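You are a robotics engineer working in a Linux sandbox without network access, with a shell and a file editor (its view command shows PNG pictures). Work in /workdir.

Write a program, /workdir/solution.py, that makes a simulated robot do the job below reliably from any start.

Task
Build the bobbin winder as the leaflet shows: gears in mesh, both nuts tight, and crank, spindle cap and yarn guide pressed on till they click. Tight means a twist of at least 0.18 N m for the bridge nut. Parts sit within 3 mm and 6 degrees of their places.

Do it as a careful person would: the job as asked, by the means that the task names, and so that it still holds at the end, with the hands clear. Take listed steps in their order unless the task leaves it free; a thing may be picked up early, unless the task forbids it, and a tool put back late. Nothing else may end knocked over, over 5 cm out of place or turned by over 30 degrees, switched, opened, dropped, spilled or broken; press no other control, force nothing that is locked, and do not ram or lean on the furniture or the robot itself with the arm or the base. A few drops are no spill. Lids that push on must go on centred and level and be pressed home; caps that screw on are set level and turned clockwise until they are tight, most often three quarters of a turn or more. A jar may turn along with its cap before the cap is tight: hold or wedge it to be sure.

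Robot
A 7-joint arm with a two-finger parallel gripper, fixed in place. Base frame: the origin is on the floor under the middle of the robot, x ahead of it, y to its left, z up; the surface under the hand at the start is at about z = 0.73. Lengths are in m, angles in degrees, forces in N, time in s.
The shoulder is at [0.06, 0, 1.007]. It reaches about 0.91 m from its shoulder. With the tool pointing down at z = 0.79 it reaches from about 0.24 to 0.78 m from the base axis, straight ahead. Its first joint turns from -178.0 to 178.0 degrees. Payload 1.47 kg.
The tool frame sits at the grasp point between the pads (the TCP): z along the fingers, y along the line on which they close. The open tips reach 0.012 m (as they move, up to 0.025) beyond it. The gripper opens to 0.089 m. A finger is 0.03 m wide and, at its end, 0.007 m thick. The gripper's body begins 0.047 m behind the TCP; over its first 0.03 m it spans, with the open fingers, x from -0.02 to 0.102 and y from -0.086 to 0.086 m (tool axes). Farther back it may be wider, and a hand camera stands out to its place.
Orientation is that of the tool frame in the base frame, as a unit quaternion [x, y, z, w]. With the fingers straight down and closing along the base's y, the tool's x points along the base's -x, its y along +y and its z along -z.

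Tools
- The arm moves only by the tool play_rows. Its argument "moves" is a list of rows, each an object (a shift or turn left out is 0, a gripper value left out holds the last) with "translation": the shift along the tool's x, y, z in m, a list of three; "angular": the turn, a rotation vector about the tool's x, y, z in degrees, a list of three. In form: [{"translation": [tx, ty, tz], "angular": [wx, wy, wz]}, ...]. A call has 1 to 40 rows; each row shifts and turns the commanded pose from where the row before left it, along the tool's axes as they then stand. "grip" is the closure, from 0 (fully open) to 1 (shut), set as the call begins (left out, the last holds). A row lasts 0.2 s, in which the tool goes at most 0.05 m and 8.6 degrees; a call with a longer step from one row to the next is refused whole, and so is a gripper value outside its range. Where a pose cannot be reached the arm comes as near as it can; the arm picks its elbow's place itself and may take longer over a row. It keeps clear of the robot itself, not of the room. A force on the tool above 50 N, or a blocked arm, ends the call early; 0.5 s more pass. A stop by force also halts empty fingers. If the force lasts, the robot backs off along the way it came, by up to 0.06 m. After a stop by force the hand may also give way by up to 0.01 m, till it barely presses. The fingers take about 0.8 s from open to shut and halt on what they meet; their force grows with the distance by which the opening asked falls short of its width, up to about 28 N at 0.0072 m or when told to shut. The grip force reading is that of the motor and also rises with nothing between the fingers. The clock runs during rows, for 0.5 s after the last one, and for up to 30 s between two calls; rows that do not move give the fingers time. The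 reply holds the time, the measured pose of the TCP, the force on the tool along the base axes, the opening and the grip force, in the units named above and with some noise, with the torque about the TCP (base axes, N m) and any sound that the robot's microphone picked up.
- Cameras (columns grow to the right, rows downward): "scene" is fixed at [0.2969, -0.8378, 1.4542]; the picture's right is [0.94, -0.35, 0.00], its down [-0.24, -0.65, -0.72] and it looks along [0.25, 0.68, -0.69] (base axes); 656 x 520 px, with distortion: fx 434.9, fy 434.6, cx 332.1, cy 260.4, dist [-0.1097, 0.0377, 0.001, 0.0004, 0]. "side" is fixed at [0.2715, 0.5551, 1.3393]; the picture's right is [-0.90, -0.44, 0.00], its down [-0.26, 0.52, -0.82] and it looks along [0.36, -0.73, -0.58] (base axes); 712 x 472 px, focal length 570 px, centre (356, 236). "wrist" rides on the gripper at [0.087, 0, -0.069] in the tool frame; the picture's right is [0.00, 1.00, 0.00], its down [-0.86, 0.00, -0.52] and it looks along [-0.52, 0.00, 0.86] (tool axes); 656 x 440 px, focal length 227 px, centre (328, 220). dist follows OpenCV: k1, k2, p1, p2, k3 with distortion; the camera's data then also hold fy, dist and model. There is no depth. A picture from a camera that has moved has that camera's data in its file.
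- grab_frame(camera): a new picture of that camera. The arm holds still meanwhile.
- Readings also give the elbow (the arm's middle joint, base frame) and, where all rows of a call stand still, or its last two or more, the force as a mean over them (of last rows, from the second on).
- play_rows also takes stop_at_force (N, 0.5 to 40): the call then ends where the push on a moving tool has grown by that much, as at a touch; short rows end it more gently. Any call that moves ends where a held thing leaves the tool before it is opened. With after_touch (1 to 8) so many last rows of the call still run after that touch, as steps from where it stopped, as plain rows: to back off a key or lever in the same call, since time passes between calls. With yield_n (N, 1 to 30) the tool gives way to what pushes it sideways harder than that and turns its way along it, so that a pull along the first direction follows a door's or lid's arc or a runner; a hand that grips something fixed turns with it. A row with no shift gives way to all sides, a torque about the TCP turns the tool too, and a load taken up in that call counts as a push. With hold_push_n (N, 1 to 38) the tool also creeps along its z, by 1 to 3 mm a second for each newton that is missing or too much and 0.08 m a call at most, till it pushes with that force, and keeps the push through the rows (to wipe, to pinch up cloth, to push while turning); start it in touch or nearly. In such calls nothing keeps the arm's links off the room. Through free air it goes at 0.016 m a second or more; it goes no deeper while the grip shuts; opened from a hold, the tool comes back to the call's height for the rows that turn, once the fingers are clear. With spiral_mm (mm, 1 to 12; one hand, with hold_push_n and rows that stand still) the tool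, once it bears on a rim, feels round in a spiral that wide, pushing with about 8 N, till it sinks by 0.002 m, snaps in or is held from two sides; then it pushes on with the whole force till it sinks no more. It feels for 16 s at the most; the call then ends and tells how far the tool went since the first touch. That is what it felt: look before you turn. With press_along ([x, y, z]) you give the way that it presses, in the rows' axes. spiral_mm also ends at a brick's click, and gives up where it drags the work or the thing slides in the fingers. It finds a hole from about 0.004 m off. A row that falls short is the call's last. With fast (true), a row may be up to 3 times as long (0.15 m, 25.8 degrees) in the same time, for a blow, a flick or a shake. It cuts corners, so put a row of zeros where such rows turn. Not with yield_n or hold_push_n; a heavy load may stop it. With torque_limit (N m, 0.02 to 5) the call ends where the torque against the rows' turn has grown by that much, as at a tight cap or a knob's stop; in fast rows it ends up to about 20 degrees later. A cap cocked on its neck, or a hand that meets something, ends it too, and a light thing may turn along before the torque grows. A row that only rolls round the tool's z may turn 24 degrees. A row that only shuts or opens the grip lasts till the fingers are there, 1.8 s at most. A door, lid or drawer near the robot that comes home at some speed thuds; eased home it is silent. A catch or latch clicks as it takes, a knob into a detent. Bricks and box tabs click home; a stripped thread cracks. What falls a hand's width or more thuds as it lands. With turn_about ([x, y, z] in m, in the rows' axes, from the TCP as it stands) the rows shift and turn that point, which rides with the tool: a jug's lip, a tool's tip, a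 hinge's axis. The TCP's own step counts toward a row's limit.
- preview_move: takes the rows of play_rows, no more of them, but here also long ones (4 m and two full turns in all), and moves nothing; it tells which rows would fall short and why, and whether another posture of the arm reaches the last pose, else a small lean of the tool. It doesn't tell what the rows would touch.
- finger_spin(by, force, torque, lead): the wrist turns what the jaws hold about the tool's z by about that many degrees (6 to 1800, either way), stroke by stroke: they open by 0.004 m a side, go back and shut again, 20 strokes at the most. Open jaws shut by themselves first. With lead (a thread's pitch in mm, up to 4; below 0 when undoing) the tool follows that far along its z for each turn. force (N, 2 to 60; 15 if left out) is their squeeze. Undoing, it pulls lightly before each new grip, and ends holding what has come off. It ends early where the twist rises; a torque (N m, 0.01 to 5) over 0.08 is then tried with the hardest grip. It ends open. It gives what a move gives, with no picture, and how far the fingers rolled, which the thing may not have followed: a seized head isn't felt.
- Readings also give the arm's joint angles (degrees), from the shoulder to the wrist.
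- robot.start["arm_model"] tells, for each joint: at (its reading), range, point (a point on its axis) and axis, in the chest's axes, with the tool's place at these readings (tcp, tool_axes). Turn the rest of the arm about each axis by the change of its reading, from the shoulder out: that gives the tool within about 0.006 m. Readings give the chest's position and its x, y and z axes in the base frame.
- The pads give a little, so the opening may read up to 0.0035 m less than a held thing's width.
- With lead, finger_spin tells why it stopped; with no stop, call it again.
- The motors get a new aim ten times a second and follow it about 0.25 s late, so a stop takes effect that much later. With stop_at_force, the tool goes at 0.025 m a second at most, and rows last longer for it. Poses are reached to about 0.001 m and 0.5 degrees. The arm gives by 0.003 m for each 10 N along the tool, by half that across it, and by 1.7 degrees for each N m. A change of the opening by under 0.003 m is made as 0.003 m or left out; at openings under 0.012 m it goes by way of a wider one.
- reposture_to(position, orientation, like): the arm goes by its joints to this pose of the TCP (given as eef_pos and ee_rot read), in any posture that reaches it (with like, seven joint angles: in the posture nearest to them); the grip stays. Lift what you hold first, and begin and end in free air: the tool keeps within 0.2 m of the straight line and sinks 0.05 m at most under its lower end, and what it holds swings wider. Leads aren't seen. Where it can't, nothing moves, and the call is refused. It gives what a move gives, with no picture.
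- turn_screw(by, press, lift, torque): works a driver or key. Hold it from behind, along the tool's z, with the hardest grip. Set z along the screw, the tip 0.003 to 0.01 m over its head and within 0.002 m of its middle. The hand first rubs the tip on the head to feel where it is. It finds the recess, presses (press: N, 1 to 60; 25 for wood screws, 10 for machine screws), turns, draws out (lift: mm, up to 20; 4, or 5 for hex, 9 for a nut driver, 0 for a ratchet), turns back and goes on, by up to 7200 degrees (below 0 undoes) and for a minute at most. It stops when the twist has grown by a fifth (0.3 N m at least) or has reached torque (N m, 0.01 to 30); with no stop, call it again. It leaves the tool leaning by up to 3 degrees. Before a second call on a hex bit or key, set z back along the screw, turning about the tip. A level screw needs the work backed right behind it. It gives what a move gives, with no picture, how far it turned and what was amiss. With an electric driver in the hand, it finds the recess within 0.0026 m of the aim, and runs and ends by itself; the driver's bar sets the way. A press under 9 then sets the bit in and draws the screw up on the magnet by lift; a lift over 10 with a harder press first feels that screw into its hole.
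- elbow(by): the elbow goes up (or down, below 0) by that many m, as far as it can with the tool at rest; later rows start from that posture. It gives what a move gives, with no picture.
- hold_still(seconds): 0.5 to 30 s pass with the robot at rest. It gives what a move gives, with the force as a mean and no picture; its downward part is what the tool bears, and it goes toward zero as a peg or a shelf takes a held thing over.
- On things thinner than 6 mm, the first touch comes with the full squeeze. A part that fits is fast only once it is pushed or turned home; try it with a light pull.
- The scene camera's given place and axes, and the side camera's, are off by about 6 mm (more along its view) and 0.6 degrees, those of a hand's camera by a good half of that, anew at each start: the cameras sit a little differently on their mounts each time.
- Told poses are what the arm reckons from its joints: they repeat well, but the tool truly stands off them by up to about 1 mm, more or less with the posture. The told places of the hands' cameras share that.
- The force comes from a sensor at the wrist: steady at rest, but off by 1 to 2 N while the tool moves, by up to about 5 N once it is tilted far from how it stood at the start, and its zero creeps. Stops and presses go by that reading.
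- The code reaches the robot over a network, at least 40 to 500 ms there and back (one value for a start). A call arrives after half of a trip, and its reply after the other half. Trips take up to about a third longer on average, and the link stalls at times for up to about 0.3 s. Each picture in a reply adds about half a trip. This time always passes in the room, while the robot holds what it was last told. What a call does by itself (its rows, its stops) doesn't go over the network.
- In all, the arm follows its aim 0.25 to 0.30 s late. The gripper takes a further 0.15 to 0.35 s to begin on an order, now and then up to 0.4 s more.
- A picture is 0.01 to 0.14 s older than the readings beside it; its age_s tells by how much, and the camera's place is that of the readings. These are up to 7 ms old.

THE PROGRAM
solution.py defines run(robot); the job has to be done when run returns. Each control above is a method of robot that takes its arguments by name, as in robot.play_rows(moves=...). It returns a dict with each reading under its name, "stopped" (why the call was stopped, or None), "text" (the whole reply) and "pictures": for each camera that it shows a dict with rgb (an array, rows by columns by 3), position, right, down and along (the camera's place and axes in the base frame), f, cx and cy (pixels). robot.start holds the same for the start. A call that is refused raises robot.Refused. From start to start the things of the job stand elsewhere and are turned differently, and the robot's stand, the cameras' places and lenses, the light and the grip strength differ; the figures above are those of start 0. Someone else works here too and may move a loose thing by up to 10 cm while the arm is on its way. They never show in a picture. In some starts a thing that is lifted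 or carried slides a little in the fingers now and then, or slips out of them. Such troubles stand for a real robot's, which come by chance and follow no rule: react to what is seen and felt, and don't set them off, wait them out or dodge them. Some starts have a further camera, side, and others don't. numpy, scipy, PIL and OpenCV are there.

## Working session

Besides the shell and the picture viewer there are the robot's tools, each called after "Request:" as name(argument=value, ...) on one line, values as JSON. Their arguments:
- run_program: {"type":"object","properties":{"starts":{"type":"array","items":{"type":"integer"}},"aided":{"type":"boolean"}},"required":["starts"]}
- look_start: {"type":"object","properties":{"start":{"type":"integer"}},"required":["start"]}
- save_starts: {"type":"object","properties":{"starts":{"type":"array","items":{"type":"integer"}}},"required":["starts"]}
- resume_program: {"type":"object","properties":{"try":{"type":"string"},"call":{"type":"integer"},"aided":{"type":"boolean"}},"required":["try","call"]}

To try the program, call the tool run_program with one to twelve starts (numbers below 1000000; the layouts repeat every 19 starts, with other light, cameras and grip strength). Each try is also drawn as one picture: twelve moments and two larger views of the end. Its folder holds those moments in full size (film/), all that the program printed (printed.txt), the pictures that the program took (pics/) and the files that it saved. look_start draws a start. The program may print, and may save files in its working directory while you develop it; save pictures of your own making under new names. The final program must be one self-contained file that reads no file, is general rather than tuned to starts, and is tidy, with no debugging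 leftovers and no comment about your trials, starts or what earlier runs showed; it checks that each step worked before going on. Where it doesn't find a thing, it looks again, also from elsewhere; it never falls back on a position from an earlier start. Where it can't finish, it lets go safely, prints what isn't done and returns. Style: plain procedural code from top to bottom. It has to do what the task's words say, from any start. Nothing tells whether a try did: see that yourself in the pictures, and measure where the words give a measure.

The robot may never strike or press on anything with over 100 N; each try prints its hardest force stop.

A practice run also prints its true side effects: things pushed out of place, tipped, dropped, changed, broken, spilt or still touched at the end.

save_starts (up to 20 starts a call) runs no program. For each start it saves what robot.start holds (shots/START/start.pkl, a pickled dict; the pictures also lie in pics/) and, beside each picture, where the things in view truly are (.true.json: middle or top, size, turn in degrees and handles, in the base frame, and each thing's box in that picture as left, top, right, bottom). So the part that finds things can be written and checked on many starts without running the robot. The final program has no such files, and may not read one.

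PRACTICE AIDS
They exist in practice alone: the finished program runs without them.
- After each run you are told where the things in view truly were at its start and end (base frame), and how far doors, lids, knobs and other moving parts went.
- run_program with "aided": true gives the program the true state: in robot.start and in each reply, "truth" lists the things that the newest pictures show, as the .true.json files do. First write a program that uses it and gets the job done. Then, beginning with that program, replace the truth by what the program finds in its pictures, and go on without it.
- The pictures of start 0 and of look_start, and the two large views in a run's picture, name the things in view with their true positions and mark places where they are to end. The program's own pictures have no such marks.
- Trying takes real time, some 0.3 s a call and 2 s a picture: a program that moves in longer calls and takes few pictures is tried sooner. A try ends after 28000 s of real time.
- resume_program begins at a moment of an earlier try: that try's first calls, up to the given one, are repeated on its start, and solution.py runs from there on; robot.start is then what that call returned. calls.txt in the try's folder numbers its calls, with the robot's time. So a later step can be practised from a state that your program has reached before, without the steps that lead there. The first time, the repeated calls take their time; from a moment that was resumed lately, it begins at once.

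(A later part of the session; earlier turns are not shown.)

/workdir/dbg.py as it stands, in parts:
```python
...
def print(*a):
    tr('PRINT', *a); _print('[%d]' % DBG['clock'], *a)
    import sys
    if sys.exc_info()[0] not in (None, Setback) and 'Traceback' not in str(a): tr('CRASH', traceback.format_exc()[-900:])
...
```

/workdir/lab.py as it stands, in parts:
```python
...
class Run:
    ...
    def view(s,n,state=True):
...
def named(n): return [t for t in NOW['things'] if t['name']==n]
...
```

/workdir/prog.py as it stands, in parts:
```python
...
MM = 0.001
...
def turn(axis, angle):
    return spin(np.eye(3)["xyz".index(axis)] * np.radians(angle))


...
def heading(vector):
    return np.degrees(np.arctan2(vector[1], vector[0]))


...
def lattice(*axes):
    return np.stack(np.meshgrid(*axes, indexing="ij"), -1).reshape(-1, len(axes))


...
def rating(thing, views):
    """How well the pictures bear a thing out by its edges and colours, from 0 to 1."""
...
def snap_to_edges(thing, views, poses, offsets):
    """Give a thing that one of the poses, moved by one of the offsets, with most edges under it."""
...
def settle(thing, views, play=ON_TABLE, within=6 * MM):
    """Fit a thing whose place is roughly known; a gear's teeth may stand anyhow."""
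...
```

```bash
cd /workdir && cat src/3_search.py; cat lab.py
```

```text
# ---------------------------------------------------------- finding things

# Ranges of lightness, redness and blueness, as logarithms against the table's wood.
COLOURS = {
    "wood": ((-0.55, 0.45), (-0.04, 0.05), (-0.14, 0.22)),
    "shade": ((-1.3, -0.3), (-0.04, 0.07), (-0.18, 0.12)),
    "beech": ((-0.2, 0.9), (-0.05, 0.06), (-0.2, 0.16)),
    "birch": ((-0.8, 0.7), (-0.12, -0.025), (-0.05, 0.23)),
    "black": ((-3, -0.22), (-0.1, 0.08), (0.08, 0.55)),
    "blue": ((-1.6, 0.4), (-0.4, 0.1), (0.52, 1.4)),
    "brass": ((-2, 0.45), (-0.6, -0.02), (-2.5, -0.22)),
    "brown": ((-2, -0.28), (0.07, 0.28), (-0.35, 0.3)),
    "green": ((-1.6, 0.3), (-0.7, -0.16), (0.08, 0.45)),
    "orange": ((-1.1, 0.2), (0.11, 0.33), (-0.55, -0.04)),
    "red": ((-1.8, 0.35), (0.33, 1.3), (-0.05, 0.5)),
    "steel": ((-0.45, 1), (-0.11, 0.06), (0.2, 0.55)),
    "white": ((-0.15, 1), (-0.14, 0.02), (0.22, 0.5)),
    "paper": ((-0.15, 1), (-0.14, 0.04), (0.2, 0.55)),
}
SOFTNESS = np.array([0.08, 0.012, 0.025], np.float32)
CELL = 3 * MM
WORK_AREA = np.array([[0.2, -0.84], [1.05, 0.84]])
ON_TABLE, ANYHOW = (3, 3, 0, 0, 0, 4), (4, 4, 4, 10, 10, 10)
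MOUNT_PLAY = (4, 4, 4, 0.5, 0.5, 0.5)


def likeness(tones, colour):
    """How well tones suit a colour, from 0 to 1."""
    low, high = (np.array(COLOURS[colour]).T + NOW["wood"]).astype(np.float32)
    inside = np.minimum(tones - low, high - tones) / SOFTNESS
    return (0.5 + 0.5 * np.tanh(inside / 2)).prod(-1)


def busyness(view):
    """Over 1 where the picture has an edge, under 1 where it is as calm as the wood's grain."""
    slope = np.sqrt((view["across"] ** 2 + view["down"] ** 2).sum(2))
    return cv2.dilate(slope, np.ones((3, 3))) / float(0.07 * np.exp(NOW["wood"][0]))


def from_above(view, image, area, height):
    """An image of the view, cast on a level plane and laid out in cells (x by y)."""
    lens = np.array([[view["f"], 0, view["centre"][0]], [0, view["f"], view["centre"][1]],
                     [0, 0, 1]])
    cells = np.array([[0, CELL, area[0, 0]], [CELL, 0, area[0, 1]], [0, 0, TABLE + height],
                      [0, 0, 1]])
    mapping = lens @ inv(camera_of(view))[:3] @ cells
    rows, columns = np.round((area[1] - area[0]) / CELL).astype(int)
    cast = cv2.warpPerspective(image, mapping, (columns, rows),
                               flags=cv2.INTER_LINEAR | cv2.WARP_INVERSE_MAP)
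    depth = mapping[2, 0] * np.arange(columns) + mapping[2, 1] * np.arange(rows)[:, None]
    cast[depth + mapping[2, 2] < 0.05] = 0
    return cast


def cells_of(points):
    """Index of these points in maps of the work area."""
    cells = np.round((points[..., :2] - WORK_AREA[0]) / CELL).astype(int)
    return tuple(cells.clip(0, np.array(NOW["table"].shape) - 1).T)


def map_table(views):
    """Learn the colour of the table, which fills the room ahead, and how far it goes."""
    points = lattice(spaced(0.35, 0.75, 0.01), spaced(-0.4, 0.4, 0.01), [TABLE])
    tones = [sampled(view["tones"], pixels)[sampled(free_of_hand(view), pixels) > 0.9]
             for view in views for pixels in [pixels_of(view, points)]]
    NOW["wood"] = np.median(np.vstack(tones), 0)
    votes = sum(from_above(view, (likeness(view["tones"], "wood") - 0.55) * free_of_hand(view),
                           WORK_AREA, 0) for view in views)
    patches = ndimage.label(ndimage.binary_opening(votes > 0.05, iterations=7))[0]
    wooden = patches == 1 + np.argmax(np.bincount(patches.ravel())[1:])
    table = np.zeros(wooden.shape, np.uint8)
    cv2.fillConvexPoly(table, cv2.convexHull(cv2.findNonZero(wooden.astype(np.uint8))), 1)
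    NOW["table"] = ndimage.distance_transform_edt(np.pad(table, 1))[1:-1, 1:-1] * CELL


def close_off(leaflet):
    """No part lies under the leaflet: its stand is there."""
    under = np.zeros(NOW["table"].shape, bool)
    under[cells_of(placed(leaflet["pose"], leaflet["hull"]))] = True
    NOW["table"] = np.minimum(NOW["table"], ndimage.distance_transform_edt(~under) * CELL + 0.012)


def map_clutter(views):
    """Points of whatever else stands on the table: the columns that hide it in every view."""
    images = []
    for view in views:
        free = unexplained(view, 5)
        wooden = np.maximum(likeness(view["tones"], "wood"), likeness(view["tones"], "shade"))
        bare = (wooden > 0.25) & (busyness(view) < 1)
        images.append(np.dstack([free * bare, free * ~bare]))
    standing, points = NOW["table"] > 0.03, [np.zeros((0, 3))]
    for height in np.arange(0.004, 0.13, 0.006):
        bare, hidden = sum(from_above(view, image, WORK_AREA, height)
                           for view, image in zip(views, images)).transpose(2, 0, 1)
        standing &= (bare < 0.5) & (hidden > 1.5)
        cells = np.argwhere(standing)
        points.append(np.c_[WORK_AREA[0] + cells * CELL, np.full(len(cells), TABLE + height)])
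    NOW["clutter"] = np.vstack(points)


def probes_of(kind, rest):
    """Points on a resting part with their colours, points on its edges, and points round it."""
    shuffle = np.random.default_rng(0).permutation
    above = placed(inv(rest), UP)
    facing = kind["normals"] @ rest[2, :3]
    covered = blocked(kind["solids"], kind["skin"] + 0.3 * MM * kind["normals"], above)
    inner = np.r_[shuffle(np.flatnonzero(~covered & (facing > 0.3)))[:40],
                  shuffle(np.flatnonzero(np.abs(facing) < 0.3))[:20]]
    skin = placed(rest, (kind["skin"] - 1.5 * MM * kind["normals"])[inner])
    rim = placed(rest, shuffle(kind["rim"][~blocked(kind["solids"], kind["rim"], above)])[:40])
    hull = placed(rest, kind["hull"])
    foot = hull[hull[:, 2] < 0.08, :2]
    ring = lattice(*[spaced(side.min() - 0.01, side.max() + 0.01, 2 * MM) for side in foot.T], [0])
    distance = cKDTree(foot).query(ring[:, :2])[0]
    ring = shuffle(ring[(distance > 4.5 * MM) & (distance < 7 * MM)])
    under = blocked(kind["solids"], placed(inv(rest), ring), above)
    return skin, kind["colours"][inner], rim, ring[np.argsort(under, kind="stable")[:40]]


def odd_stances(kind):
    """The ways in which a part that fell may lie on or against other things."""
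    if kind["period"] < 360:
        leaning = [turn("y", angle) for angle in np.arange(22.5, 181, 22.5)]
    else:
        leaning = [turn(axis, angle) @ rest for rest in kind["rests"] + [UPSIDE_DOWN, ON_SIDE]
                   for axis in "xy" for angle in (-30, -15, 15, 30)]
    return kind["rests"] + [laid_down(kind, stance) for stance in leaning]


def likely_poses(name, views, area, rests, heights):
    """Poses, on the table or so high over it, at which the views' colours and edges suit a
    part; the best come first."""
    kind, layers, found, askew = KIT[name], {}, [], len(heights) > 1
    border = int(kind["size"] / CELL) + 6
    wider = area + np.array([[-1], [1]]) * border * CELL
    masks = [free_of_hand(view) if askew else unexplained(view, 2) for view in views]
    looks = {colour: [likeness(view["tones"], colour) for view in views]
             for colour in {"wood", *kind["colours"]}}
    looks["edge"] = [np.tanh(0.5 * busyness(view) ** 2) for view in views]

    def layer(look, height):
        """How much the views have that look at that height, from -100 to 100."""
        key = look, round(height / (2 * CELL))
        if key not in layers:
            total = sum(from_above(view, cv2.merge([(image - 0.5) * mask, mask]), wider,
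                                   key[1] * 2 * CELL)
                        for view, image, mask in zip(views, looks[look], masks))
            layers[key] = np.round(200 * total[..., 0] / (total[..., 1] + 0.3)).astype(np.int8)
        return layers[key]

    def gathered(maps, points, yaws):
        rows, columns = np.array(maps[0].shape) - 2 * border
        totals = np.zeros((len(yaws), rows, columns), np.int16)
        for total, yaw in zip(totals, yaws):
            offsets = (placed(turn("z", yaw), points)[:, :2] / CELL).round().astype(int) + border
            for image, (i, j) in zip(maps, offsets):
                total += image[i:i + rows, j:j + columns]
        return totals / np.float32(200 * len(maps))

    step = np.clip(np.degrees(2 * CELL / kind["size"]), 3, 15)
    sectors = [spaced(start, start + 60, step) for start in range(0, 360, 60)]
    for rest in rests:
        skin, colours, rim, ring = probes_of(kind, rest)
        round_one = kind["period"] < 360 and abs(rest[2, 2]) > 0.99
        for height, yaws in product(heights, [[0]] if round_one else sectors):
            around = (0.4 * layer("wood", 0) * (not askew)
                      - 0.6 * np.max([layer(c, height) for c in set(colours)], 0)).astype(np.int8)
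            inside = gathered([layer(c, z + height) for c, z in zip(colours, skin[:, 2])],
                              skin, yaws)
            outline = (gathered([layer("edge", z + height) for z in rim[:, 2]], rim, yaws) / 2
                       + gathered([around] * len(ring), ring, yaws))
            scores = inside + np.minimum(outline, 2 * inside + 0.3)
            best = scores.max(0)
            for i, j in np.argwhere((best == ndimage.maximum_filter(best, 9)) & (best > 0.1)):
                found.append((best[i, j], np.r_[area[0] + CELL * np.array([i, j]), TABLE + height],
                              yaws[np.argmax(scores[:, i, j])], rest))
    for _, place, yaw, rest in sorted(found, key=lambda entry: -entry[0]):
        if NOW["table"][cells_of(place)] > 0.015:
            yield shift(*place) @ turn("z", yaw) @ rest


def edge_support(thing, view):
    """The share of a thing's edges that a picture bears out, and how many it could show."""
    _, pixels, normals = edges_in(thing, view)
    if len(pixels) < 12:
        return 0.0, 0
    miss, clear = nearest_edges(view, pixels, normals, 2)
    return np.mean(clear * np.exp(-0.5 * miss ** 2)), len(pixels)


def rating(thing, views):
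    """How well the pictures bear a thing out by its edges and colours, from 0 to 1."""
    marks, weights = [0.0], [1e-9]
    for view in views:
        support, count = edge_support(thing, view)
        eye = placed(inv(thing["pose"]), camera_of(view)[:3, 3])
        facing = (unit(eye - thing["skin"]) * thing["normals"]).sum(1)
        front = np.flatnonzero(facing > 0.3)
        front = front[::1 + len(front) // 150]
        front = front[in_sight(thing, view, (thing["skin"] + 0.3 * MM * thing["normals"])[front])]
        if count and len(front):
            tones = sampled(view["tones"], pixels_of(view, placed(thing["pose"],
                                                                  thing["skin"][front])))
            suits = np.zeros(len(front))
            for colour in set(thing["colours"][front]):
                suits += likeness(tones, colour) * (thing["colours"][front] == colour)
            marks.append(np.sqrt(support * np.average(suits, weights=facing[front])))
            weights.append(count)
    return np.average(marks, weights=weights)


def share_in_sight(thing, view):
    """How much of a thing's near side a picture shows, past the hand and the other things."""
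    eye = placed(inv(thing["pose"]), camera_of(view)[:3, 3])
    points = (thing["skin"] + 0.3 * MM * thing["normals"])[::1 + len(thing["skin"]) // 300]
    points = points[~blocked(thing["solids"], points, eye)]
    return in_sight(thing, view, points).sum() / max(len(points), 1)


def best_views(thing, views, count=3):
    """The views that show most of a thing, and from nearest by."""
    def worth(view):
        if not sampled(free_of_hand(view), pixels_of(view, hull)).any():
            return 0
        return share_in_sight(thing, view) ** 2 / norm(camera_of(view)[:3, 3] - middle_of(thing))

    hull = placed(thing["pose"], thing["hull"][::9])
    worths = [worth(view) for view in views]
    return [views[k] for k in np.argsort(worths)[::-1][:count] if worths[k] > 0.2]


def snap_to_edges(thing, views, poses, offsets):
    """Give a thing that one of the poses, moved by one of the offsets, with most edges under it."""
    marks = np.zeros((len(poses), len(offsets)))
    for mark, pose in zip(marks, poses):
        thing["pose"] = pose
        for view in views:
            points, _, normals = edges_in(thing, view)
            every = slice(None, None, 1 + len(points) // 250)
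            pixels = pixels_of(view, points[every] + offsets[:, None])
            mark += edge_strength(view, pixels, normals[every]).sum(1) / (pixels.shape[1] + 10)
    pose, offset = np.unravel_index(np.argmax(marks), marks.shape)
    thing["pose"] = shift(*offsets[offset]) @ poses[pose]


def settle(thing, views, play=ON_TABLE, within=6 * MM):
    """Fit a thing whose place is roughly known; a gear's teeth may stand anyhow."""
    spins = np.arange(0, thing["period"], 2.5) if 0 < thing["period"] < 360 else [0]
    span = np.linspace(-within, within, 11)
    snap_to_edges(thing, views[:2], [thing["pose"] @ turn("z", angle) for angle in spins],
                  lattice(span, span, [0]))
    fit(thing, views, play, (3, 2, 1.5, 1.5))


def overlap(a, b):
    """Whether two things would stand in each other's place."""
    if norm(middle_of(a) - middle_of(b)) > a["size"] + b["size"]:
        return False
    small, big = sorted((a, b), key=lambda thing: thing["size"])
    skin = placed(inv(big["pose"]) @ small["pose"], small["skin"])
    return np.mean(inside_of(big["solids"], skin)
                   | (cKDTree(big["skin"]).query(skin)[0] < 3 * MM)) > 0.4


def has_room(thing):
    return not any(overlap(thing, known) for known in NOW["things"])


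def credit(thing, views):
    """A candidate's rating, less something if few views show it, if it lies far from the base
    plate, or if the fingers have felt for it there in vain."""
    shown = min(1, sum(share_in_sight(thing, view) for view in views) / 1.8)
    off = norm(middle_of(thing) - middle_of(NOW["base"] or thing))
    in_vain = sum(name == thing["name"] and norm(middle_of(thing) - place) < thing["size"]
                  for name, place in NOW["in vain"])
    return rating(thing, views) * shown ** 0.4 * min(1, 1.5 - 0.8 * off) * 0.75 ** in_vain


def search(name, views, area=WORK_AREA, rests=None, askew=False):
    """The likeliest place of a part that isn't among the known things yet, or None. An askew
    part needn't rest on the bare table."""
    found, play = [], ANYHOW if askew else ON_TABLE
    poses = likely_poses(name, views, area,
                         odd_stances(KIT[name]) if askew else rests or KIT[name]["rests"],
                         np.arange(0, 0.075, 0.012) if askew else [0])
    things = (dict(thing_at(name, pose), awkward=askew) for pose in poses)
    for thing in islice(filter(has_room, things), 50 if askew else 10):
        shown = best_views(thing, views, 4 if askew else 3)
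        fit(thing, shown, play, (6, 5, 4, 3) if askew else (4, 3))
        if rating(thing, shown) > 0.2 and has_room(thing):
            settle(thing, shown, play)
            if name in EITHER_WAY_UP and thing["pose"][2, 2] < 0:
                thing["pose"] = flipped(thing)
            found.append(dict(thing, rating=credit(thing, shown)))
    best = max(found, key=lambda thing: thing["rating"], default=None)
    return best if best and best["rating"] > 0.38 else None


import glob,pickle,time,sys
from dev import sheet
from PIL import Image
exec(''.join(open(f).read() for f in sorted(glob.glob('src/*.py'))))
np.set_printoptions(precision=4,suppress=True,linewidth=200)
NOW['lost']={}
NAMES={'winder base':'base','wooden bobbin':'bobbin','bridge nut':'nut'}
def tpose(t):
    n=NAMES.get(t['name'],t['name']);K=KIT[n];y=t['yaw'];r=K['rests'][0]
    y={'base':y+90,'bridge':y+90,'yarn guide':y+90}.get(n,y)
    if n=='crank' and t['tilt']<45: r=K['rests'][2]
    return n,shift(*t['centre'][:2],TABLE)@turn('z',y)@r
def load(path):
    L=pickle.load(open(path,'rb'));V=[]
    for c in L:
        H=np.eye(4);H[:3,:3]=c['R'];H[:3,3]=c['p'];v=prepared(c,H,c['opening']);v.update(rgb=c['rgb'],tag=c['tag'],truth=c.get('truth'));V.append(v)
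    NOW.update(mount=np.eye(4),things=[])
    T=[thing_at(*tpose(t)) for t in L[0].get('all',[]) if NAMES.get(t['name'],t['name']) in KIT]
    return L,V,T
def show(view,things,z=2,mask=True):
    I=cv2.resize(view['rgb'],None,fx=z,fy=z,interpolation=cv2.INTER_CUBIC)
    if mask:
        m=cv2.resize(free_of_hand(view),None,fx=z,fy=z)<.5;I[m]=I[m]*.6+[0,0,100]
    for t in things:
        for u,v in (edges_in(t,view)[1]+.5)*z-.5: cv2.circle(I,(int(round(u)),int(round(v))),0,(255,0,255),-1)
    return I
def crop(view,t,half=None,size=300,things=None):
    c=pixels_of(view,middle_of(t));half=half or int(1.25*t['size']*view['f']/norm(middle_of(t)-camera_of(view)[:3,3]))+5
    z=size/2/half;M=np.array([[z,0,size/2-z*c[0]],[0,z,size/2-z*c[1]]])
    I=cv2.warpAffine(view['rgb'],M,(size,size),flags=cv2.INTER_CUBIC)
    for x in things or [t]:
        for u,v in edges_in(x,view)[1]*z+M[:,2]: cv2.circle(I,(int(round(u)),int(round(v))),0,(255,0,255),-1)
    return I
def mountstr(): return (NOW['mount'][:3,3]*1e3).round(1),np.degrees(rotation_vector(NOW['mount'])).round(2)

import json,os
class Run:
    def __init__(s,d):
        s.d=d=glob.glob(f'runs/{d}*')[0] if not os.path.isdir(d) else d;s.L=pickle.load(open(d+'/log.pkl','rb'));s.V=s.L['views'];learn_arm(s.L['start'])
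        s.files={int(os.path.basename(f).split('_')[0]):f for f in glob.glob(d+'/pics/*_wrist.png')}
        s.byn={v['n']:v for v in s.V};F=[s.files[k] for k in sorted(s.files)][1:];s.files={v['n']:f for v,f in zip(s.V,F)};assert len(F)==len(s.V),(len(F),len(s.V))
    def view(s,n,state=True):
        e=s.byn[n];f=s.files[n];c=json.load(open(f[:-3]+'json'));c['rgb']=np.array(Image.open(f).convert('RGB'))
        v=prepared(c,e['hand'],e['opening']);v.update(rgb=c['rgb'],truth=e['truth'],n=n)
        if state:
            T=[dict(thing_at(a,b),fitted=c) for a,b,c in e['things']]
            NOW.update(mount=e['mount'],things=T,wood=s.L['wood'],table=s.L['table'],clutter=s.L['clutter'],bumps=np.zeros((0,3)),hand=e['hand'],opening=e['opening'],lost={});NOW['in vain']=[];NOW['failed grasps']=[]
            NOW['base']=([t for t in T if t['name']=='base']+[None])[0]
            H=[t for t in T if t['name']==e['held']];NOW['held']=min(H,key=lambda t:norm(middle_of(t)-e['hand'][:3,3])) if H else None
        return v
def named(n): return [t for t in NOW['things'] if t['name']==n]
def save(ims,cols=4): 
    ims=list(ims);h,w=ims[0].shape[:2];ims+=[np.zeros_like(ims[0])]*(-len(ims)%cols)
    Image.fromarray(np.vstack([np.hstack(ims[i:i+cols]) for i in range(0,len(ims),cols)])).save('v/a.png')
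```

```bash
cd /workdir && cat > t28.py <<'E'
from lab import *
for d in sorted(glob.glob('runs/031*')+glob.glob('runs/030*')+glob.glob('runs/024*')):
    try: R=Run(d)
    except Exception as e: print(d,'skip'); continue
    ns=[v['n'] for v in R.V if any(a=='crank' and c for a,b,c in v['things'])][:2]
    for n in ns:
        v=R.view(n); c=named('crank')[0]; seat=c['pose']
        T=[t for t in v['truth'] if t['name']=='crank']; B=[t for t in v['truth'] if t['name']=='winder base']
        out=[]
        for play in (2,8):
            c['pose']=seat
            if play==8: snap_to_edges(c,[v],[seat@turn('z',a) for a in np.arange(-16,17,2)],lattice(np.linspace(-.002,.002,5),np.linspace(-.002,.002,5),[0]))
            settle(c,[v],(1.5,1.5,1.5,0,0,play),2*MM)
            out.append('%.1f (%.2f)'%(heading(c['pose'][:,0]),rating(c,[v])))
        print(d[5:],n,'seat %.1f'%heading(seat[:,0]),out,'true',T and T[0]['yaw'],B and B[0]['yaw'])
E
export OMP_NUM_THREADS=1 OPENBLAS_NUM_THREADS=1; python t28.py
```

```text
runs/024_start26 skip
024_start27 497 seat -89.8 ['-88.7 (0.73)', '-88.7 (0.73)'] true -89.0 -90.0
024_start27 502 seat -89.8 ['-88.8 (0.72)', '-88.8 (0.72)'] true -89.0 -90.0
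024_start28 498 seat -90.1 ['-90.8 (0.72)', '-90.8 (0.72)'] true -91.0 -90.0
024_start28 503 seat -90.1 ['-91.3 (0.71)', '-91.4 (0.71)'] true -91.0 -90.0
024_start29 615 seat -90.2 ['-90.6 (0.72)', '-90.6 (0.72)'] true -91.0 -90.0
024_start29 620 seat -90.2 ['-90.7 (0.70)', '-90.8 (0.70)'] true -91.0 -90.0
024_start30 526 seat -90.5 ['-91.7 (0.66)', '-91.7 (0.66)'] true -92.0 -90.0
024_start30 531 seat -89.7 ['-91.9 (0.71)', '-92.0 (0.71)'] true -92.0 -90.0
runs/024_start31 skip
024_start32 625 seat -90.0 ['-89.2 (0.73)', '-89.2 (0.73)'] true -89.0 -90.0
024_start32 629 seat -90.0 ['-89.6 (0.71)', '-89.6 (0.71)'] true -89.0 -90.0
runs/024_start33 skip
024_start34 510 seat -89.8 ['-89.3 (0.69)', '-89.3 (0.69)'] true -89.0 -90.0
024_start34 515 seat -89.8 ['-89.8 (0.67)', '-89.7 (0.67)'] true -89.0 -90.0
024_start35 545 seat -90.0 ['-89.4 (0.73)', '-89.4 (0.73)'] true -89.0 -90.0
024_start35 550 seat -90.0 ['-89.8 (0.69)', '-89.8 (0.69)'] true -89.0 -90.0
030_start101 506 seat -89.9 ['-89.7 (0.66)', '-89.7 (0.66)'] true -90.0 -90.0
030_start101 511 seat -89.9 ['-89.5 (0.77)', '-89.5 (0.76)'] true -90.0 -90.0
030_start102 495 seat -89.9 ['-91.8 (0.74)', '-91.9 (0.74)'] true -92.0 -90.0
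030_start102 500 seat -89.9 ['-91.5 (0.70)', '-91.6 (0.70)'] true -92.0 -90.0
030_start107 556 seat -90.0 ['-89.5 (0.74)', '-89.5 (0.74)'] true -89.0 -90.0
030_start107 561 seat -90.0 ['-89.5 (0.77)', '-89.5 (0.77)'] true -89.0 -90.0
030_start109 486 seat -90.0 ['-89.4 (0.70)', '-89.4 (0.70)'] true -89.0 -90.0
030_start109 491 seat -90.0 ['-89.6 (0.67)', '-89.5 (0.67)'] true -89.0 -90.0
030_start111 549 seat -90.0 ['-89.6 (0.74)', '-89.6 (0.74)'] true -90.0 -90.0
030_start111 554 seat -90.0 ['-89.9 (0.72)', '-89.9 (0.72)'] true -90.0 -90.0
030_start112 714 seat -90.0 ['-91.6 (0.72)', '-91.6 (0.72)'] true -91.0 -90.0
030_start112 719 seat -90.0 ['-91.3 (0.74)', '-91.3 (0.74)'] true -91.0 -90.0
030_start113 506 seat -90.0 ['-90.6 (0.69)', '-90.7 (0.69)'] true -91.0 -90.0
030_start113 511 seat -90.0 ['-90.9 (0.63)', '-91.0 (0.63)'] true -91.0 -90.0
031_start115 475 seat -90.0 ['-89.5 (0.75)', '-89.4 (0.75)'] true -89.0 -90.0
031_start115 480 seat -90.0 ['-89.5 (0.76)', '-89.4 (0.76)'] true -89.0 -90.0
031_start116 486 seat -90.0 ['-89.8 (0.71)', '-89.8 (0.71)'] true -90.0 -90.0
031_start116 491 seat -90.0 ['-90.1 (0.71)', '-90.1 (0.71)'] true -90.0 -90.0
031_start117 514 seat -90.0 ['-91.6 (0.70)', '-91.6 (0.70)'] true -91.0 -90.0
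031_start117 519 seat -90.0 ['-92.0 (0.65)', '-92.1 (0.65)'] true -91.0 -90.0
031_start118 543 seat -90.0 ['-90.0 (0.73)', '-90.0 (0.73)'] true -90.0 -90.0
031_start118 548 seat -90.0 ['-89.1 (0.70)', '-89.0 (0.70)'] true -90.0 -90.0
031_start119 523 seat -90.0 ['-90.9 (0.68)', '-90.9 (0.69)'] true -91.0 -90.0
031_start119 528 seat -90.0 ['-90.9 (0.67)', '-91.0 (0.67)'] true -91.0 -90.0
031_start123 477 seat -90.1 ['-91.4 (0.73)', '-91.4 (0.73)'] true -91.0 -90.0
031_start123 482 seat -90.1 ['-91.3 (0.69)', '-91.4 (0.69)'] true -91.0 -90.0
031_start124 521 seat -89.1 ['-85.0 (0.71)', '-84.8 (0.71)'] true -85.0 -89.0
031_start124 526 seat -89.1 ['-85.4 (0.72)', '-85.2 (0.73)'] true -85.0 -89.0
031_start129 549 seat -90.1 ['-89.1 (0.77)', '-89.1 (0.77)'] true -89.0 -90.0
031_start129 554 seat -90.1 ['-90.0 (0.71)', '-89.9 (0.71)'] true -89.0 -90.0
```

```bash
cd /workdir && cat src/4_motion.py src/5_plan.py
```

```text
# ------------------------------------------------------------------ the arm

STILL = {"translation": [0, 0, 0], "angular": [0, 0, 0]}
POINTING_DOWN = turn("x", 180)


class Setback(Exception):
    """A step didn't work, and has to be begun afresh."""


def learn_arm(start):
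    model = start["arm_model"]
    chest = shift(*start["chest position"])
    chest[:3, :3] = np.array(start["chest axes"]).T
    tool = shift(*model["tcp"])
    tool[:3, :3] = Rotation.from_matrix(np.array(model["tool_axes"]).T).as_matrix()
    NOW["arm"] = dict(at=np.array(model["at"]), range=np.array(model["range"]), tool=chest @ tool,
                      points=placed(chest, np.array(model["point"])),
                      axes=unit(np.array(model["axis"]) @ chest[:3, :3].T))
    NOW["shoulder"] = NOW["arm"]["points"][0]


def arm_at(joints):
    """The tool's pose at these joint angles, and a point and the direction of each joint's axis."""
    arm, pose, points, axes = NOW["arm"], np.eye(4), [], []
    for point, axis, angle in zip(arm["points"], arm["axes"], np.radians(joints - arm["at"])):
        points.append(placed(pose, point))
        axes.append(pose[:3, :3] @ axis)
        swing = spin(axis * angle)
        swing[:3, 3] = point - swing[:3, :3] @ point
        pose = pose @ swing
    return pose @ arm["tool"], np.array(points), np.array(axes)


def bearing_of(point):
    return heading(point - NOW["shoulder"])


def posture_for(pose):
    """Joint angles with the elbow straight up that reach a pose, or None."""
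    bearing = bearing_of(placed(pose, -0.2 * UP))
    roll = np.clip(wrapped(bearing - heading(pose[:, 0])), -165, 165)
    joints = np.array([bearing, 20, 0, 110, 0, 50, roll])
    low, high = NOW["arm"]["range"].T + [[5], [-5]]
    low[3] = 30
    for _ in range(25):
        reached, points, axes = arm_at(joints)
        miss = np.r_[pose[:3, 3] - reached[:3, 3], 0.3 * rotation_vector(pose @ inv(reached))]
        if norm(miss) < 0.3 * MM:
            return joints
        effect = np.vstack([np.cross(axes, reached[:3, 3] - points).T, 0.3 * axes.T])
        effect[:, 2] = 0
        step = effect.T @ np.linalg.solve(effect @ effect.T + 3e-5 * np.eye(6), miss)
        joints = np.clip(joints + np.degrees(step * min(1, 0.4 / np.abs(step).max())), low, high)
    return None


def hand_pose(point, azimuth, tilt=0):
    """The fingers lean by tilt toward the azimuth, and the camera is on that side."""
    return shift(*point) @ turn("z", azimuth) @ turn("y", -tilt) @ POINTING_DOWN


def between(start, goal, share):
    step = spin(share * rotation_vector(inv(start) @ goal))
    return shift(*share * (goal[:3, 3] - start[:3, 3])) @ start @ step


# ---------------------------------------------------------- keeping clear

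def gather_obstacles(without=None):
    """Collect the points to keep clear of, each with the slack that its doubt allows."""
    things = [thing for thing in NOW["things"] if thing is not without and thing is not NOW["held"]]
    sure = [placed(thing["pose"], thing["hull"]) for thing in things]
    for thing in [thing for thing in things if thing["name"] == "leaflet"]:
        rim = placed(thing["pose"], thing["rim"])
        sure += [rim - share * (rim[:, 2:] - TABLE) * UP for share in spaced(0, 1, 0.1)]
    sure = np.vstack([np.zeros((0, 3))] + sure)
    points = np.vstack([sure, NOW["clutter"]])
    slack = np.r_[np.zeros(len(sure)), np.where(NOW["clutter"][:, 2] < TABLE + 0.014, 8, 3) * MM]
    keep = np.unique(np.round(points / (3 * MM)).astype(int) @ [1, 1 << 12, 1 << 24], True)[1]
    NOW["obstacles"], NOW["slack"] = points[keep], slack[keep]
    NOW["tree"] = cKDTree(NOW["obstacles"])


def gaps_to_hand(local, opening):
    """Distances of points in the tool frame from the hand; below 0 inside it."""
    boxes = hand_boxes(opening)
    out = np.maximum(boxes[:, 0::2] - local[:, None], local[:, None] - boxes[:, 1::2])
    return (norm(out.clip(0), axis=2) + out.max(2).clip(None, 0)).min(1)


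def hand_clearance(pose, opening):
    local = placed(inv(pose), NOW["obstacles"])
    near = (np.abs(local - [0.027, 0, -0.13]) < [0.115, 0.12, 0.19]).all(1)
    return np.min(gaps_to_hand(local[near], opening) + NOW["slack"][near], initial=0.03)


def arm_clearance(joints):
    """How far the wrist and the forearm stay from the obstacles."""
    pose, points, axes = arm_at(joints)
    spine = np.vstack([line(points[5], points[5] - 0.3 * axes[4], 0.03)[0],
                       line(points[5], placed(pose, -0.24 * UP), 0.03)[0], points[5]])
    return NOW["tree"].query(spine, distance_upper_bound=0.1)[0].min() - 0.062


def lowest_point(pose, opening):
    return placed(pose, corners_of(hand_boxes(opening)))[..., 2].min() - TABLE


def load_clearance(pose, opening):
    """How far the hand and what it holds stay from the obstacles and the table."""
    gap = min(hand_clearance(pose, opening), lowest_point(pose, opening))
    if NOW["held"]:
        load = placed(pose @ NOW["held"]["in hand"], NOW["held"]["hull"][::5])
        gap = min(gap, load[:, 2].min() - TABLE,
                  NOW["tree"].query(load, distance_upper_bound=0.03)[0].min())
    return gap


# ------------------------------------------------------------------ moving

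def note(reply):
    """Keep the readings of a reply; a part that has left the fingers is a setback."""
    hand = shift(*reply["eef_pos"])
    hand[:3, :3] = Rotation.from_quat(reply["ee_rot"]).as_matrix()
    NOW.update(hand=hand, joints=np.array(reply["joint angles"]), opening=reply["opening"],
               twist=np.array(reply["wrist_torque"]) @ hand[:3, 2], stopped=reply.get("stopped"))
    sounds = [row for row in reply.get("text", "").splitlines() if row.startswith("heard")]
    NOW["clicked"] |= any("snap" in sound or "click" in sound for sound in sounds)
    thing = NOW["held"]
    if thing:
        thing["pose"] = hand @ thing["in hand"]
        if NOW["opening"] < 0.4 * thing["width"]:
            NOW["held"] = None
            lose(thing)
            raise Setback(f"the {thing['name']} slipped out of the fingers")


def lose(thing):
    """Forget where a thing is, but for where to begin looking for it."""
    NOW["things"] = [other for other in NOW["things"] if other is not thing]
    NOW["lost"][thing["name"]] = middle_of(thing)
    NOW["in doubt"] = True


def play(rows, **options):
    for first in range(0, len(rows), 40):
        note(NOW["robot"].play_rows(moves=rows[first:first + 40], **options))
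        if NOW["stopped"]:
            break


def move(goal, step=0.04, pause=1, **options):
    """Take the tool straight from where it is measured to be to the goal."""
    way = inv(NOW["hand"]) @ goal
    count = int(max(norm(way[:3, 3]) / step, np.degrees(norm(rotation_vector(way))) / 7)) + 1
    poses = [between(np.eye(4), way, share) for share in np.linspace(0, 1, count + 1)]
    steps = [inv(a) @ b for a, b in zip(poses, poses[1:])]
    play([{"translation": row[:3, 3].tolist(), "angular": np.degrees(rotation_vector(row)).tolist()}
          for row in steps] + [STILL] * pause, **options)


def reach(goal, tries=2):
    """Move to the goal, and make up for what the arm falls short by."""
    for _ in range(tries):
        miss = inv(NOW["hand"]) @ goal
        if norm(miss[:3, 3]) < 0.7 * MM and norm(rotation_vector(miss)) < np.radians(0.3):
            return
        move(goal, 0.015, 2)


def feel_way(goal, force=4, step=2.5 * MM):
    """Move slowly till the goal or a touch, and tell how far short of the goal that is."""
    way = unit(goal[:3, 3] - NOW["hand"][:3, 3])
    move(goal, step, 2, stop_at_force=force)
    return (goal[:3, 3] - NOW["hand"][:3, 3]) @ way


def set_opening(opening):
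    grip = float(np.clip(1 - opening / WIDEST, 0, 1))
    if grip != NOW["grip"]:
        NOW["grip"] = grip
        play([STILL], grip=grip)
    if opening > 0 and abs(NOW["opening"] - opening) > 4 * MM:
        play([STILL] * 4, grip=grip)


def swing_to(pose, joints, halvings=2):
    """Go by the joints; a way that is refused as too wide a swing is taken in halves."""
    try:
        note(NOW["robot"].reposture_to(
            position=pose[:3, 3].tolist(), like=joints.tolist(),
            orientation=Rotation.from_matrix(pose[:3, :3]).as_quat().tolist()))
    except NOW["robot"].Refused as refusal:
        if not halvings:
            raise Setback(f"the arm refused a move ({refusal})")
        halfway = (NOW["joints"] + joints) / 2
        swing_to(arm_at(halfway)[0], halfway, halvings - 1)
        swing_to(pose, joints, halvings - 1)
    if norm(NOW["hand"][:3, 3] - pose[:3, 3]) > 0.012:
        raise Setback(f"the arm stopped on its way ({NOW['stopped']})")


def raised(pose, height):
    """A pose taken up to this height, and in toward the shoulder as far as it has to be."""
    inward = unit((NOW["shoulder"] - pose[:3, 3]) * [1, 1, 0])
    for distance in (0, 0.015, 0.03, 0.06, -0.03, 0.1, -0.07):
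        higher = shift(*inward * distance + UP * max(0, height - pose[2, 3])) @ pose
        joints = posture_for(higher)
        if joints is not None:
            return higher, joints
    return None, None


def travel(goal, opening=None):
    """Go up, over and down to the goal, as low as leaves room all the way."""
    gather_obstacles()
    start, width = NOW["hand"], max(NOW["opening"], opening or 0)
    at_ends = load_clearance(start, NOW["opening"]), load_clearance(goal, opening or width)
    for rise in (0, 0.02, 0.045, 0.075, 0.11, 0.15, 0.2, 0.26):
        height = max(start[2, 3], goal[2, 3]) + rise
        (first, joints_up), (last, joints_over) = raised(start, height), raised(goal, height)
        if height < start[2, 3] + 2 * MM:
            first, joints_up = start, NOW["joints"]
        if first is None or last is None:
            continue
        shares = np.linspace(0, 1, 3 + int(np.abs(joints_over - joints_up).max() / 2.5))
        postures = [joints_up + share * (joints_over - joints_up) for share in shares]
        upright = [(start, first, NOW["opening"], at_ends[0]),
                   (goal, last, opening or width, at_ends[1])]
        if (all(arm_clearance(joints) > 0.005 and load_clearance(arm_at(joints)[0], width) > 0.02
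                for joints in postures)
                and all(load_clearance(between(low, high, share), wide) > min(gap - MM, 3 * MM)
                        for low, high, wide, gap in upright for share in spaced(0, 1, 0.12))):
            break
    else:
        raise Setback("there is no free way for the arm")
    if first is not start:
        move(first, pause=0)
    if opening is not None:
        set_opening(opening)
    swing_to(last, joints_over)
    move(goal, pause=2)


def look():
    picture = NOW["robot"].grab_frame(camera="wrist")["pictures"]["wrist"]
    return prepared(picture, NOW["hand"], NOW["opening"])


# ------------------------------------------------------- choosing a grasp

def grip_between(width, closing, *lines):
    touches = [np.linspace(a, b, 9) * MM for a, b in lines]
    return dict(width=width * MM, closing=np.array(closing, float), touches=touches)


def grip_across(width, z0, z1):
    return grip_between(width, (0, 1, 0), [(0, 0, z0), (0, 0, z1)])


def grip_along(length, x=0):
    return grip_between(length, (0, 0, 1), [(x - 2, 0, length / 2), (x + 2, 0, length / 2)])


def bridge_grips(*places):
    return [grip_between(36, (1, 0, 0), [(0, y, 3.5), (0, y, 10)]) for y in places]


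# Where the pads may hold each part. The first grip is the one that it is fitted with.
GRIPS = {
    "double gear": [grip_across(18, 28, 37)],
    "spindle gear": [grip_across(7.8, 98, 128), grip_across(17.2, 20, 50)],
    "large gear": [grip_across(17.5, 42, 66)],
    "spacer": [grip_across(18, 25, 38)],
    "bridge": bridge_grips(0, 40, -40),
    "nut": [grip_across(26, 4.5, 12)],
    "crank": [grip_across(24, 5, 16),
              grip_between(65, (1, 0, 0), [(-12, 0, 12), (-12, 0, 16)],
                           [(53.6, 0, 18), (53.6, 0, 24)]),
              grip_between(16, (0, 0, 1), [(0, -8, 8), (0, 8, 8)])],
    "drive collar": [grip_across(30, 4, 12)],
    "bobbin": [grip_across(40, 54, 66)],
    "spindle cap": [grip_across(22, 5, 14)],
    "tension disc": [grip_across(32, 3.5, 9)],
    "yarn guide": [grip_across(16, 28, 42), grip_along(66)],
    "tension weight": [grip_across(24, 7.5, 16)],
}
# More grips, to get a part out of an awkward place.
SPARE_GRIPS = {
    "double gear": [grip_along(37)],
    "spindle gear": [grip_across(7.8, 58, 84)],
    "large gear": [grip_across(17, 1, 10)],
    "spacer": [grip_across(18, 12, 26), grip_along(38)],
    "bridge": bridge_grips(75, -75, 105, -105),
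    "nut": [grip_along(12)],
    "crank": [grip_between(18.6, closing, [(44.3, 0, 19), (44.3, 0, 33)])
              for closing in ((1, 0, 0), (0, 1, 0))] + [grip_along(40, 44.3)],
    "drive collar": [grip_along(12)],
    "bobbin": [grip_across(15, 26, 40), grip_along(66)],
    "spindle cap": [grip_along(18)],
    "tension disc": [grip_along(9)],
    "yarn guide": [grip_across(16, 14, 28)],
    "tension weight": [grip_along(18)],
}
TILTS = (0, 15, -15, 25, -25, 35, -35, 45, -45, 55, -55)
PICK_ROOM, RELEASE_ROOM, HOVER = 14 * MM, 8 * MM, 0.09


def stands(pose):
    return abs(pose[2, 2]) > 0.985


def is_small(thing):
    return thing["size"] < 0.018


def twins_of(thing):
    """The poses in which a thing would look as it does, in groups that differ by a turn about
    the vertical alone. A round thing's y is level in all of them."""
    pose = thing["pose"]
    if thing["period"] == 360:
        return [[pose]]
    if stands(pose):
        return [[pose @ turn("z", angle) for angle in range(0, 360, 15)]]
    ends = [pose] + [flipped(thing)] * (thing["name"] in EITHER_WAY_UP)
    return [[end @ turn("z", heading(-end[2, :3]))] for end in ends]


def turned_like(thing, earlier):
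    """A thing's pose, and for a round thing the one of its twins nearest to an earlier pose."""
    if thing["period"] == 360:
        return thing["pose"]
    change = inv(thing["pose"]) @ earlier
    return thing["pose"] @ turn("z", heading([change[0, 0] + change[1, 1],
                                              change[1, 0] - change[0, 1]]))


def pad_places(thing, grip, axes, stances):
    """The tool's pose in a part's frame with these axes that gives the pads the best hold, with
    the hand off the part's other places and off the table in all the stances, and its cost.
    For an awkward part, poses to either side of that follow."""
    tip, touches = fingertip(grip["width"]), [touch @ axes[:3, :3] for touch in grip["touches"]]
    offsets = lattice(np.arange(-20, 21), [0], np.arange(-36, 25, 0.5))
    places = np.vstack(touches).mean(0) + offsets * MM
    holds = []
    for touch in touches:
        x, _, z = np.moveaxis(touch - places[:, None], 2, 0)
        side = 0.015 - np.abs(x)
        margin = np.minimum(side, np.minimum(tip - z, z - tip + 0.038))
        holds.append(((margin / (2 * MM)).clip(0, 1) * (1 + 10 * side - (tip - z))).mean(1))
    corners = np.vstack([corners_of(hand_boxes(grip["width"] + room)).reshape(-1, 3)
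                         for room in (0, PICK_ROOM)])
    for stance in stances:
        rise = (stance @ axes)[2]
        holds.append(9 * (places @ rise[:3] + rise[3] + (corners @ rise[:3]).min() > 1.4 * MM))
    hull = thing["hull"][::3] @ axes[:3, :3]
    for aside in (0, -6, 6, -11, 11) if thing["awkward"] else (0,):
        hold = np.min(holds, 0) * (offsets[:, 0] == aside if aside else 1)
        good = np.argsort(-hold)[:np.sum(hold > 0.4)]
        for k in good[::1 + len(good) // (6 if aside else 50)]:
            if all(gaps_to_hand(hull - places[k], grip["width"] + room).min() > MM
                   for room in (4 * MM, PICK_ROOM)):
                yield axes @ shift(*places[k]), 6 * (1 - min(hold[k], 1)) + abs(aside) / 3
                break


def grasps_of(thing, grips, goal, steepest):
    """Ways to take a thing such that the hand leans by no more than steepest once it is in the
    goal stance, the handiest first."""
    grasps = []
    floors = bottom_of(thing) + np.array([1, 8, 15]) * MM if thing["awkward"] else [TABLE]
    for twins, floor in product(twins_of(thing), floors):
        stance = shift(z=-floor) @ twins[0]
        for grip, side, tilt in product(grips, (1, -1), TILTS):
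            down = -np.sign(stance[2, 2]) * UP if stands(stance) else -stance[2, :3]
            y, axes = side * grip["closing"], np.eye(4)
            if abs(y @ down) > 0.6 or abs(y @ goal[2, :3]) > 0.2:
                continue
            if thing["awkward"]:
                down = unit(down - y * (y @ down))
            y = unit(y - down * (y @ down))
            axes[:3, :3] = np.array([np.cross(y, down), y, down]).T
            axes = axes @ turn("y", tilt)
            lean = angle_between((goal @ axes)[:3, 2], -UP)
            if lean > steepest:
                continue
            off = thing["skin"].mean(0) - np.vstack(grip["touches"]).mean(0)
            lever = abs(off @ np.cross(y, stance[2, :3])) / MM
            for (tool, cost), twin in product(pad_places(thing, grip, axes, [stance, goal]), twins):
                hand = twin @ tool
                roll = abs(wrapped(heading(hand[:, 0]) - bearing_of(hand[:3, 3])))
                # With the camera on the low side of the hand, it sees the part at a flat angle.
                flat = max(0, -np.degrees(np.arcsin(hand[2, 0])) - 25)
                cost += max(abs(tilt), lean) / 15 + (roll / 90) ** 2 + flat / 4 + lever / 12
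                if flat < 15:
                    grasps.append(dict(twin=twin, tool=tool, width=grip["width"], cost=cost * MM))
    return sorted(grasps, key=lambda grasp: grasp["cost"])


def merit_of(poses, opening):
    """The room that the hand has at these poses, less something for a strained arm."""
    merit = 0.012
    for pose in poses:
        merit = min(merit, hand_clearance(pose, opening))
        if merit < 2.5 * MM:
            return None
    postures = [posture_for(pose) for pose in (poses[0], poses[-1])]
    if any(joints is None or arm_clearance(joints) < 0 for joints in postures):
        return None
    strain = max(max(0, 65 - joints[3]) / 5 + max(0, 15 - abs(joints[5])) / 3
                 + max(0, abs(joints[6]) - 140) / 8 + abs(joints[4]) / 45 for joints in postures)
    return merit - strain * MM


def best_of(options, judge):
    """The option with the most merit for its cost; options come cheapest first."""
    best, best_worth = None, -np.inf
    for option in options:
        if 0.012 - option["cost"] < best_worth + 0.5 * MM:
            break
        merit = judge(option)
        if merit is not None and merit - option["cost"] > best_worth:
            best, best_worth = option, merit - option["cost"]
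    return best


def approach_of(hand):
    return [hand @ shift(z=-back) for back in (0, 0.015, 0.035, 0.06, HOVER)]


def pick_merit(grasp):
    """The merit of a grasp, less if one like it has failed and none if two have. Where room is
    short, the fingers open less for it."""
    hand = grasp["twin"] @ grasp["tool"]
    poses = approach_of(hand)
    failures = sum(norm(placed(hand - other, 0.02 * UP)) < 0.015
                   and abs(hand[:3, 1] @ other[:3, 1]) > 0.85 for other in NOW["failed grasps"])
    for room, doubt in ((PICK_ROOM, 0), (PICK_ROOM / 2, 5 * MM)) if failures < 2 else ():
        grasp["opening"] = grasp["width"] + room
        merit = merit_of(poses[:-1] + [shift(z=0.03) @ hand] + poses[-1:], grasp["opening"])
        if merit is not None:
            return merit - doubt - 8 * MM * failures
    return None


def way_down(target, tool, width, height, yaws):
    """The best yaw about the target's z at which to lower a held part to it from a height."""
    options = []
    for yaw in yaws:
        pose = turned_about(target[:3, 3], turn("z", yaw)) @ target
        hand = pose @ tool
        roll = abs(wrapped(heading(hand[:, 0]) - bearing_of(hand[:3, 3])))
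        options.append(dict(yaw=yaw, pose=pose, hand=hand, cost=(roll / 90) ** 2 * MM))

    def judge(option):
        above = [shift(z=rise) @ option["hand"] for rise in spaced(0, height, 0.015)]
        option["merit"] = merit_of(approach_of(option["hand"])[:4] + above, width + RELEASE_ROOM)
        return option["merit"]

    return best_of(sorted(options, key=lambda option: option["cost"]), judge)


def free_spots(thing):
    """Roomy places on the table within easy reach, the handiest first."""
    spots = lattice(*[spaced(*span, 0.02) for span in WORK_AREA.T], [TABLE])
    tall = NOW["obstacles"][NOW["slack"] < 5 * MM]
    room = np.minimum(cKDTree(tall[:, :2]).query(spots[:, :2])[0], NOW["table"][cells_of(spots)])
    radius = norm((spots - NOW["shoulder"])[:, :2], axis=1)
    worth = (room.clip(0, 0.11) - (np.abs(radius - 0.51) - 0.07).clip(0)
             - 0.1 * norm(spots - middle_of(thing), axis=1))
    worth[room < norm(thing["hull"][:, :2] - thing["middle"][:2], axis=1).max() + 0.025] = -9
    chosen = []
    while len(chosen) < 3 and worth.max() > -1:
        chosen.append(spots[np.argmax(worth)])
        worth[norm(spots - chosen[-1], axis=1) < 0.09] = -9
    return chosen


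def grasp_to_fit(thing, step):
    """A grasp with which a thing can go straight to its place in the winder, or None."""
    guide, known = thing["name"] == "yarn guide", {}
    if thing["awkward"] or not (stands(thing["pose"]) or guide):
        return None

    def judge(grasp):
        merit = pick_merit(grasp)
        key = grasp["tool"].tobytes()
        if merit is not None and key not in known:
            known[key] = way_in(step, grasp["tool"], grasp["width"])
        return None if merit is None or known[key] is None else min(merit, known[key]["merit"])

    stance = shift(z=-12.5 * MM) if guide else UPRIGHT
    return best_of(grasps_of(thing, GRIPS[thing["name"]][:1], stance, 56 if guide else 1), judge)


def ways_to_move(thing, stance):
    """Grasps of a thing, each with a pose in this stance to set it down in."""
    grips = GRIPS[thing["name"]] + SPARE_GRIPS[thing["name"]] * thing["awkward"]
    # A small part can only be turned over if it is let go a little above the table.
    fall = shift(z=7 * MM * is_small(thing))
    grasps, spots = grasps_of(thing, grips, fall @ stance, 56), free_spots(thing)
    for _ in range(3):
        grasp = best_of(grasps, pick_merit)
        for spot in spots if grasp else ():
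            yaws = range(0, 360, 15)
            while down := way_down(shift(*spot) @ stance, grasp["tool"], grasp["width"] + 6 * MM,
                                   0.03, yaws):
                yield dict(grasp, down=down["pose"])
                yaws = [yaw for yaw in yaws if abs(wrapped(yaw - down["yaw"])) > 70]
        grasps = [other for other in grasps if grasp and other["tool"] is not grasp["tool"]]


def grasp_to_move(thing, step, hops=2):
    """A grasp, with a pose to set the thing down in, that brings it nearer to being fitted."""
    ready = max(thing["rests"], key=lambda rest: rest[2, 2])
    for grasp in ways_to_move(thing, ready):
        if grasp_to_fit(dict(thing, pose=grasp["down"], awkward=False), step):
            return grasp
    for stance in thing["rests"] * (hops > 1):
        for grasp in islice(ways_to_move(thing, stance), 4):
            if grasp_to_move(dict(thing, pose=grasp["down"], awkward=False), step, hops - 1):
                return grasp
    return None


def way_to_push(thing):
    """Where the shut fingers begin and end a push that gives a thing more room, or None."""
    hull, length = placed(thing["pose"], thing["hull"]), 0.03 + thing["size"] / 2
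    centre = shift(*middle_of(thing)[:2], bottom_of(thing) + 3 * MM + fingertip(0))
    pushes = []
    for angle, azimuth in product(range(0, 360, 15), (0, 90, 180, 270)):
        lane = centre @ turn("z", heading(thing["pose"][:, 1]) + angle)
        x, y, _ = placed(inv(lane), hull).T
        rear = x[np.abs(y) < 0.02].min()
        poses = [lane @ hand_pose([along, 0, 0], azimuth)
                 for along in np.linspace(rear - 0.026, rear - 0.01 + length, 8)]
        gaps = [NOW["tree"].query(hull[::5] + share * length * lane[:3, 0])[0]
                for share in (0.3, 0.6, 1)]
        crowding = np.mean(1 / np.clip(gaps, MM, 0.04))
        pushes.append((crowding, approach_of(poses[0])[::-1] + poses))
    for _, poses in sorted(pushes, key=lambda push: push[0]):
        if merit_of(poses, 0) is not None:
            return poses[-8], poses[-1]
    return None


# ------------------------------------------------------------- the leaflet

def step_of(name, at, seat, entry, yaw=0, loose=0.0, let_go=None, press_at=0):
    """Heights over the table, in mm: seat, of the part's foot at the end; entry, of what it is
    threaded on; let_go, where the hand has to stop. It stays loose mm higher till it is made
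    fast, and may be pressed home press_at mm over its foot."""
    return {"name": name, "place": shift(*np.r_[at, seat] * MM) @ turn("z", yaw),
            "entry": (entry - seat) * MM, "loose": loose * MM, "falls": let_go is not None,
            "rest": ((let_go or seat) - seat + loose) * MM, "press at": press_at * MM}


STEPS = [
    step_of("double gear", DOUBLE_PIN, 10, 40),
    step_of("spindle gear", SPINDLE_PIN, 10, 40),
    step_of("large gear", LARGE_PIN, 10, 40),
    step_of("spacer", FAR_STUD, 10, 72),
    step_of("spacer", NEAR_STUD, 10, 72),
    step_of("bridge", (0, 26.5), 48, 151),
    step_of("nut", FAR_STUD, 58, 72, loose=5.8),
    step_of("nut", NEAR_STUD, 58, 72, loose=5.8),
    step_of("crank", LARGE_PIN, 76, 87, yaw=-90, loose=1.5, press_at=16),
    step_of("drive collar", SPINDLE_PIN, 62, 151, let_go=92),
    step_of("bobbin", SPINDLE_PIN, 74, 151),
    step_of("spindle cap", SPINDLE_PIN, 141, 151, loose=1.3, press_at=18),
    step_of("tension disc", POST, 40, 72),
    step_of("yarn guide", SOCKET, 12, 25.5, loose=1, press_at=66),
    step_of("tension weight", POST, 49, 72),
]


def place_of(step):
    return NOW["base"]["pose"] @ step["place"]


def way_in(step, tool, width):
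    """How the hand best stands when it brings a part to its place, or None."""
    keyed = KIT[step["name"]]["period"] == 360
    yaws = [0] if keyed else np.arange(0, 360, 15) - heading(tool[:, 1])
    return way_down(shift(z=step["rest"]) @ place_of(step), tool, width,
                    step["entry"] - step["rest"] + 0.03, yaws)
```

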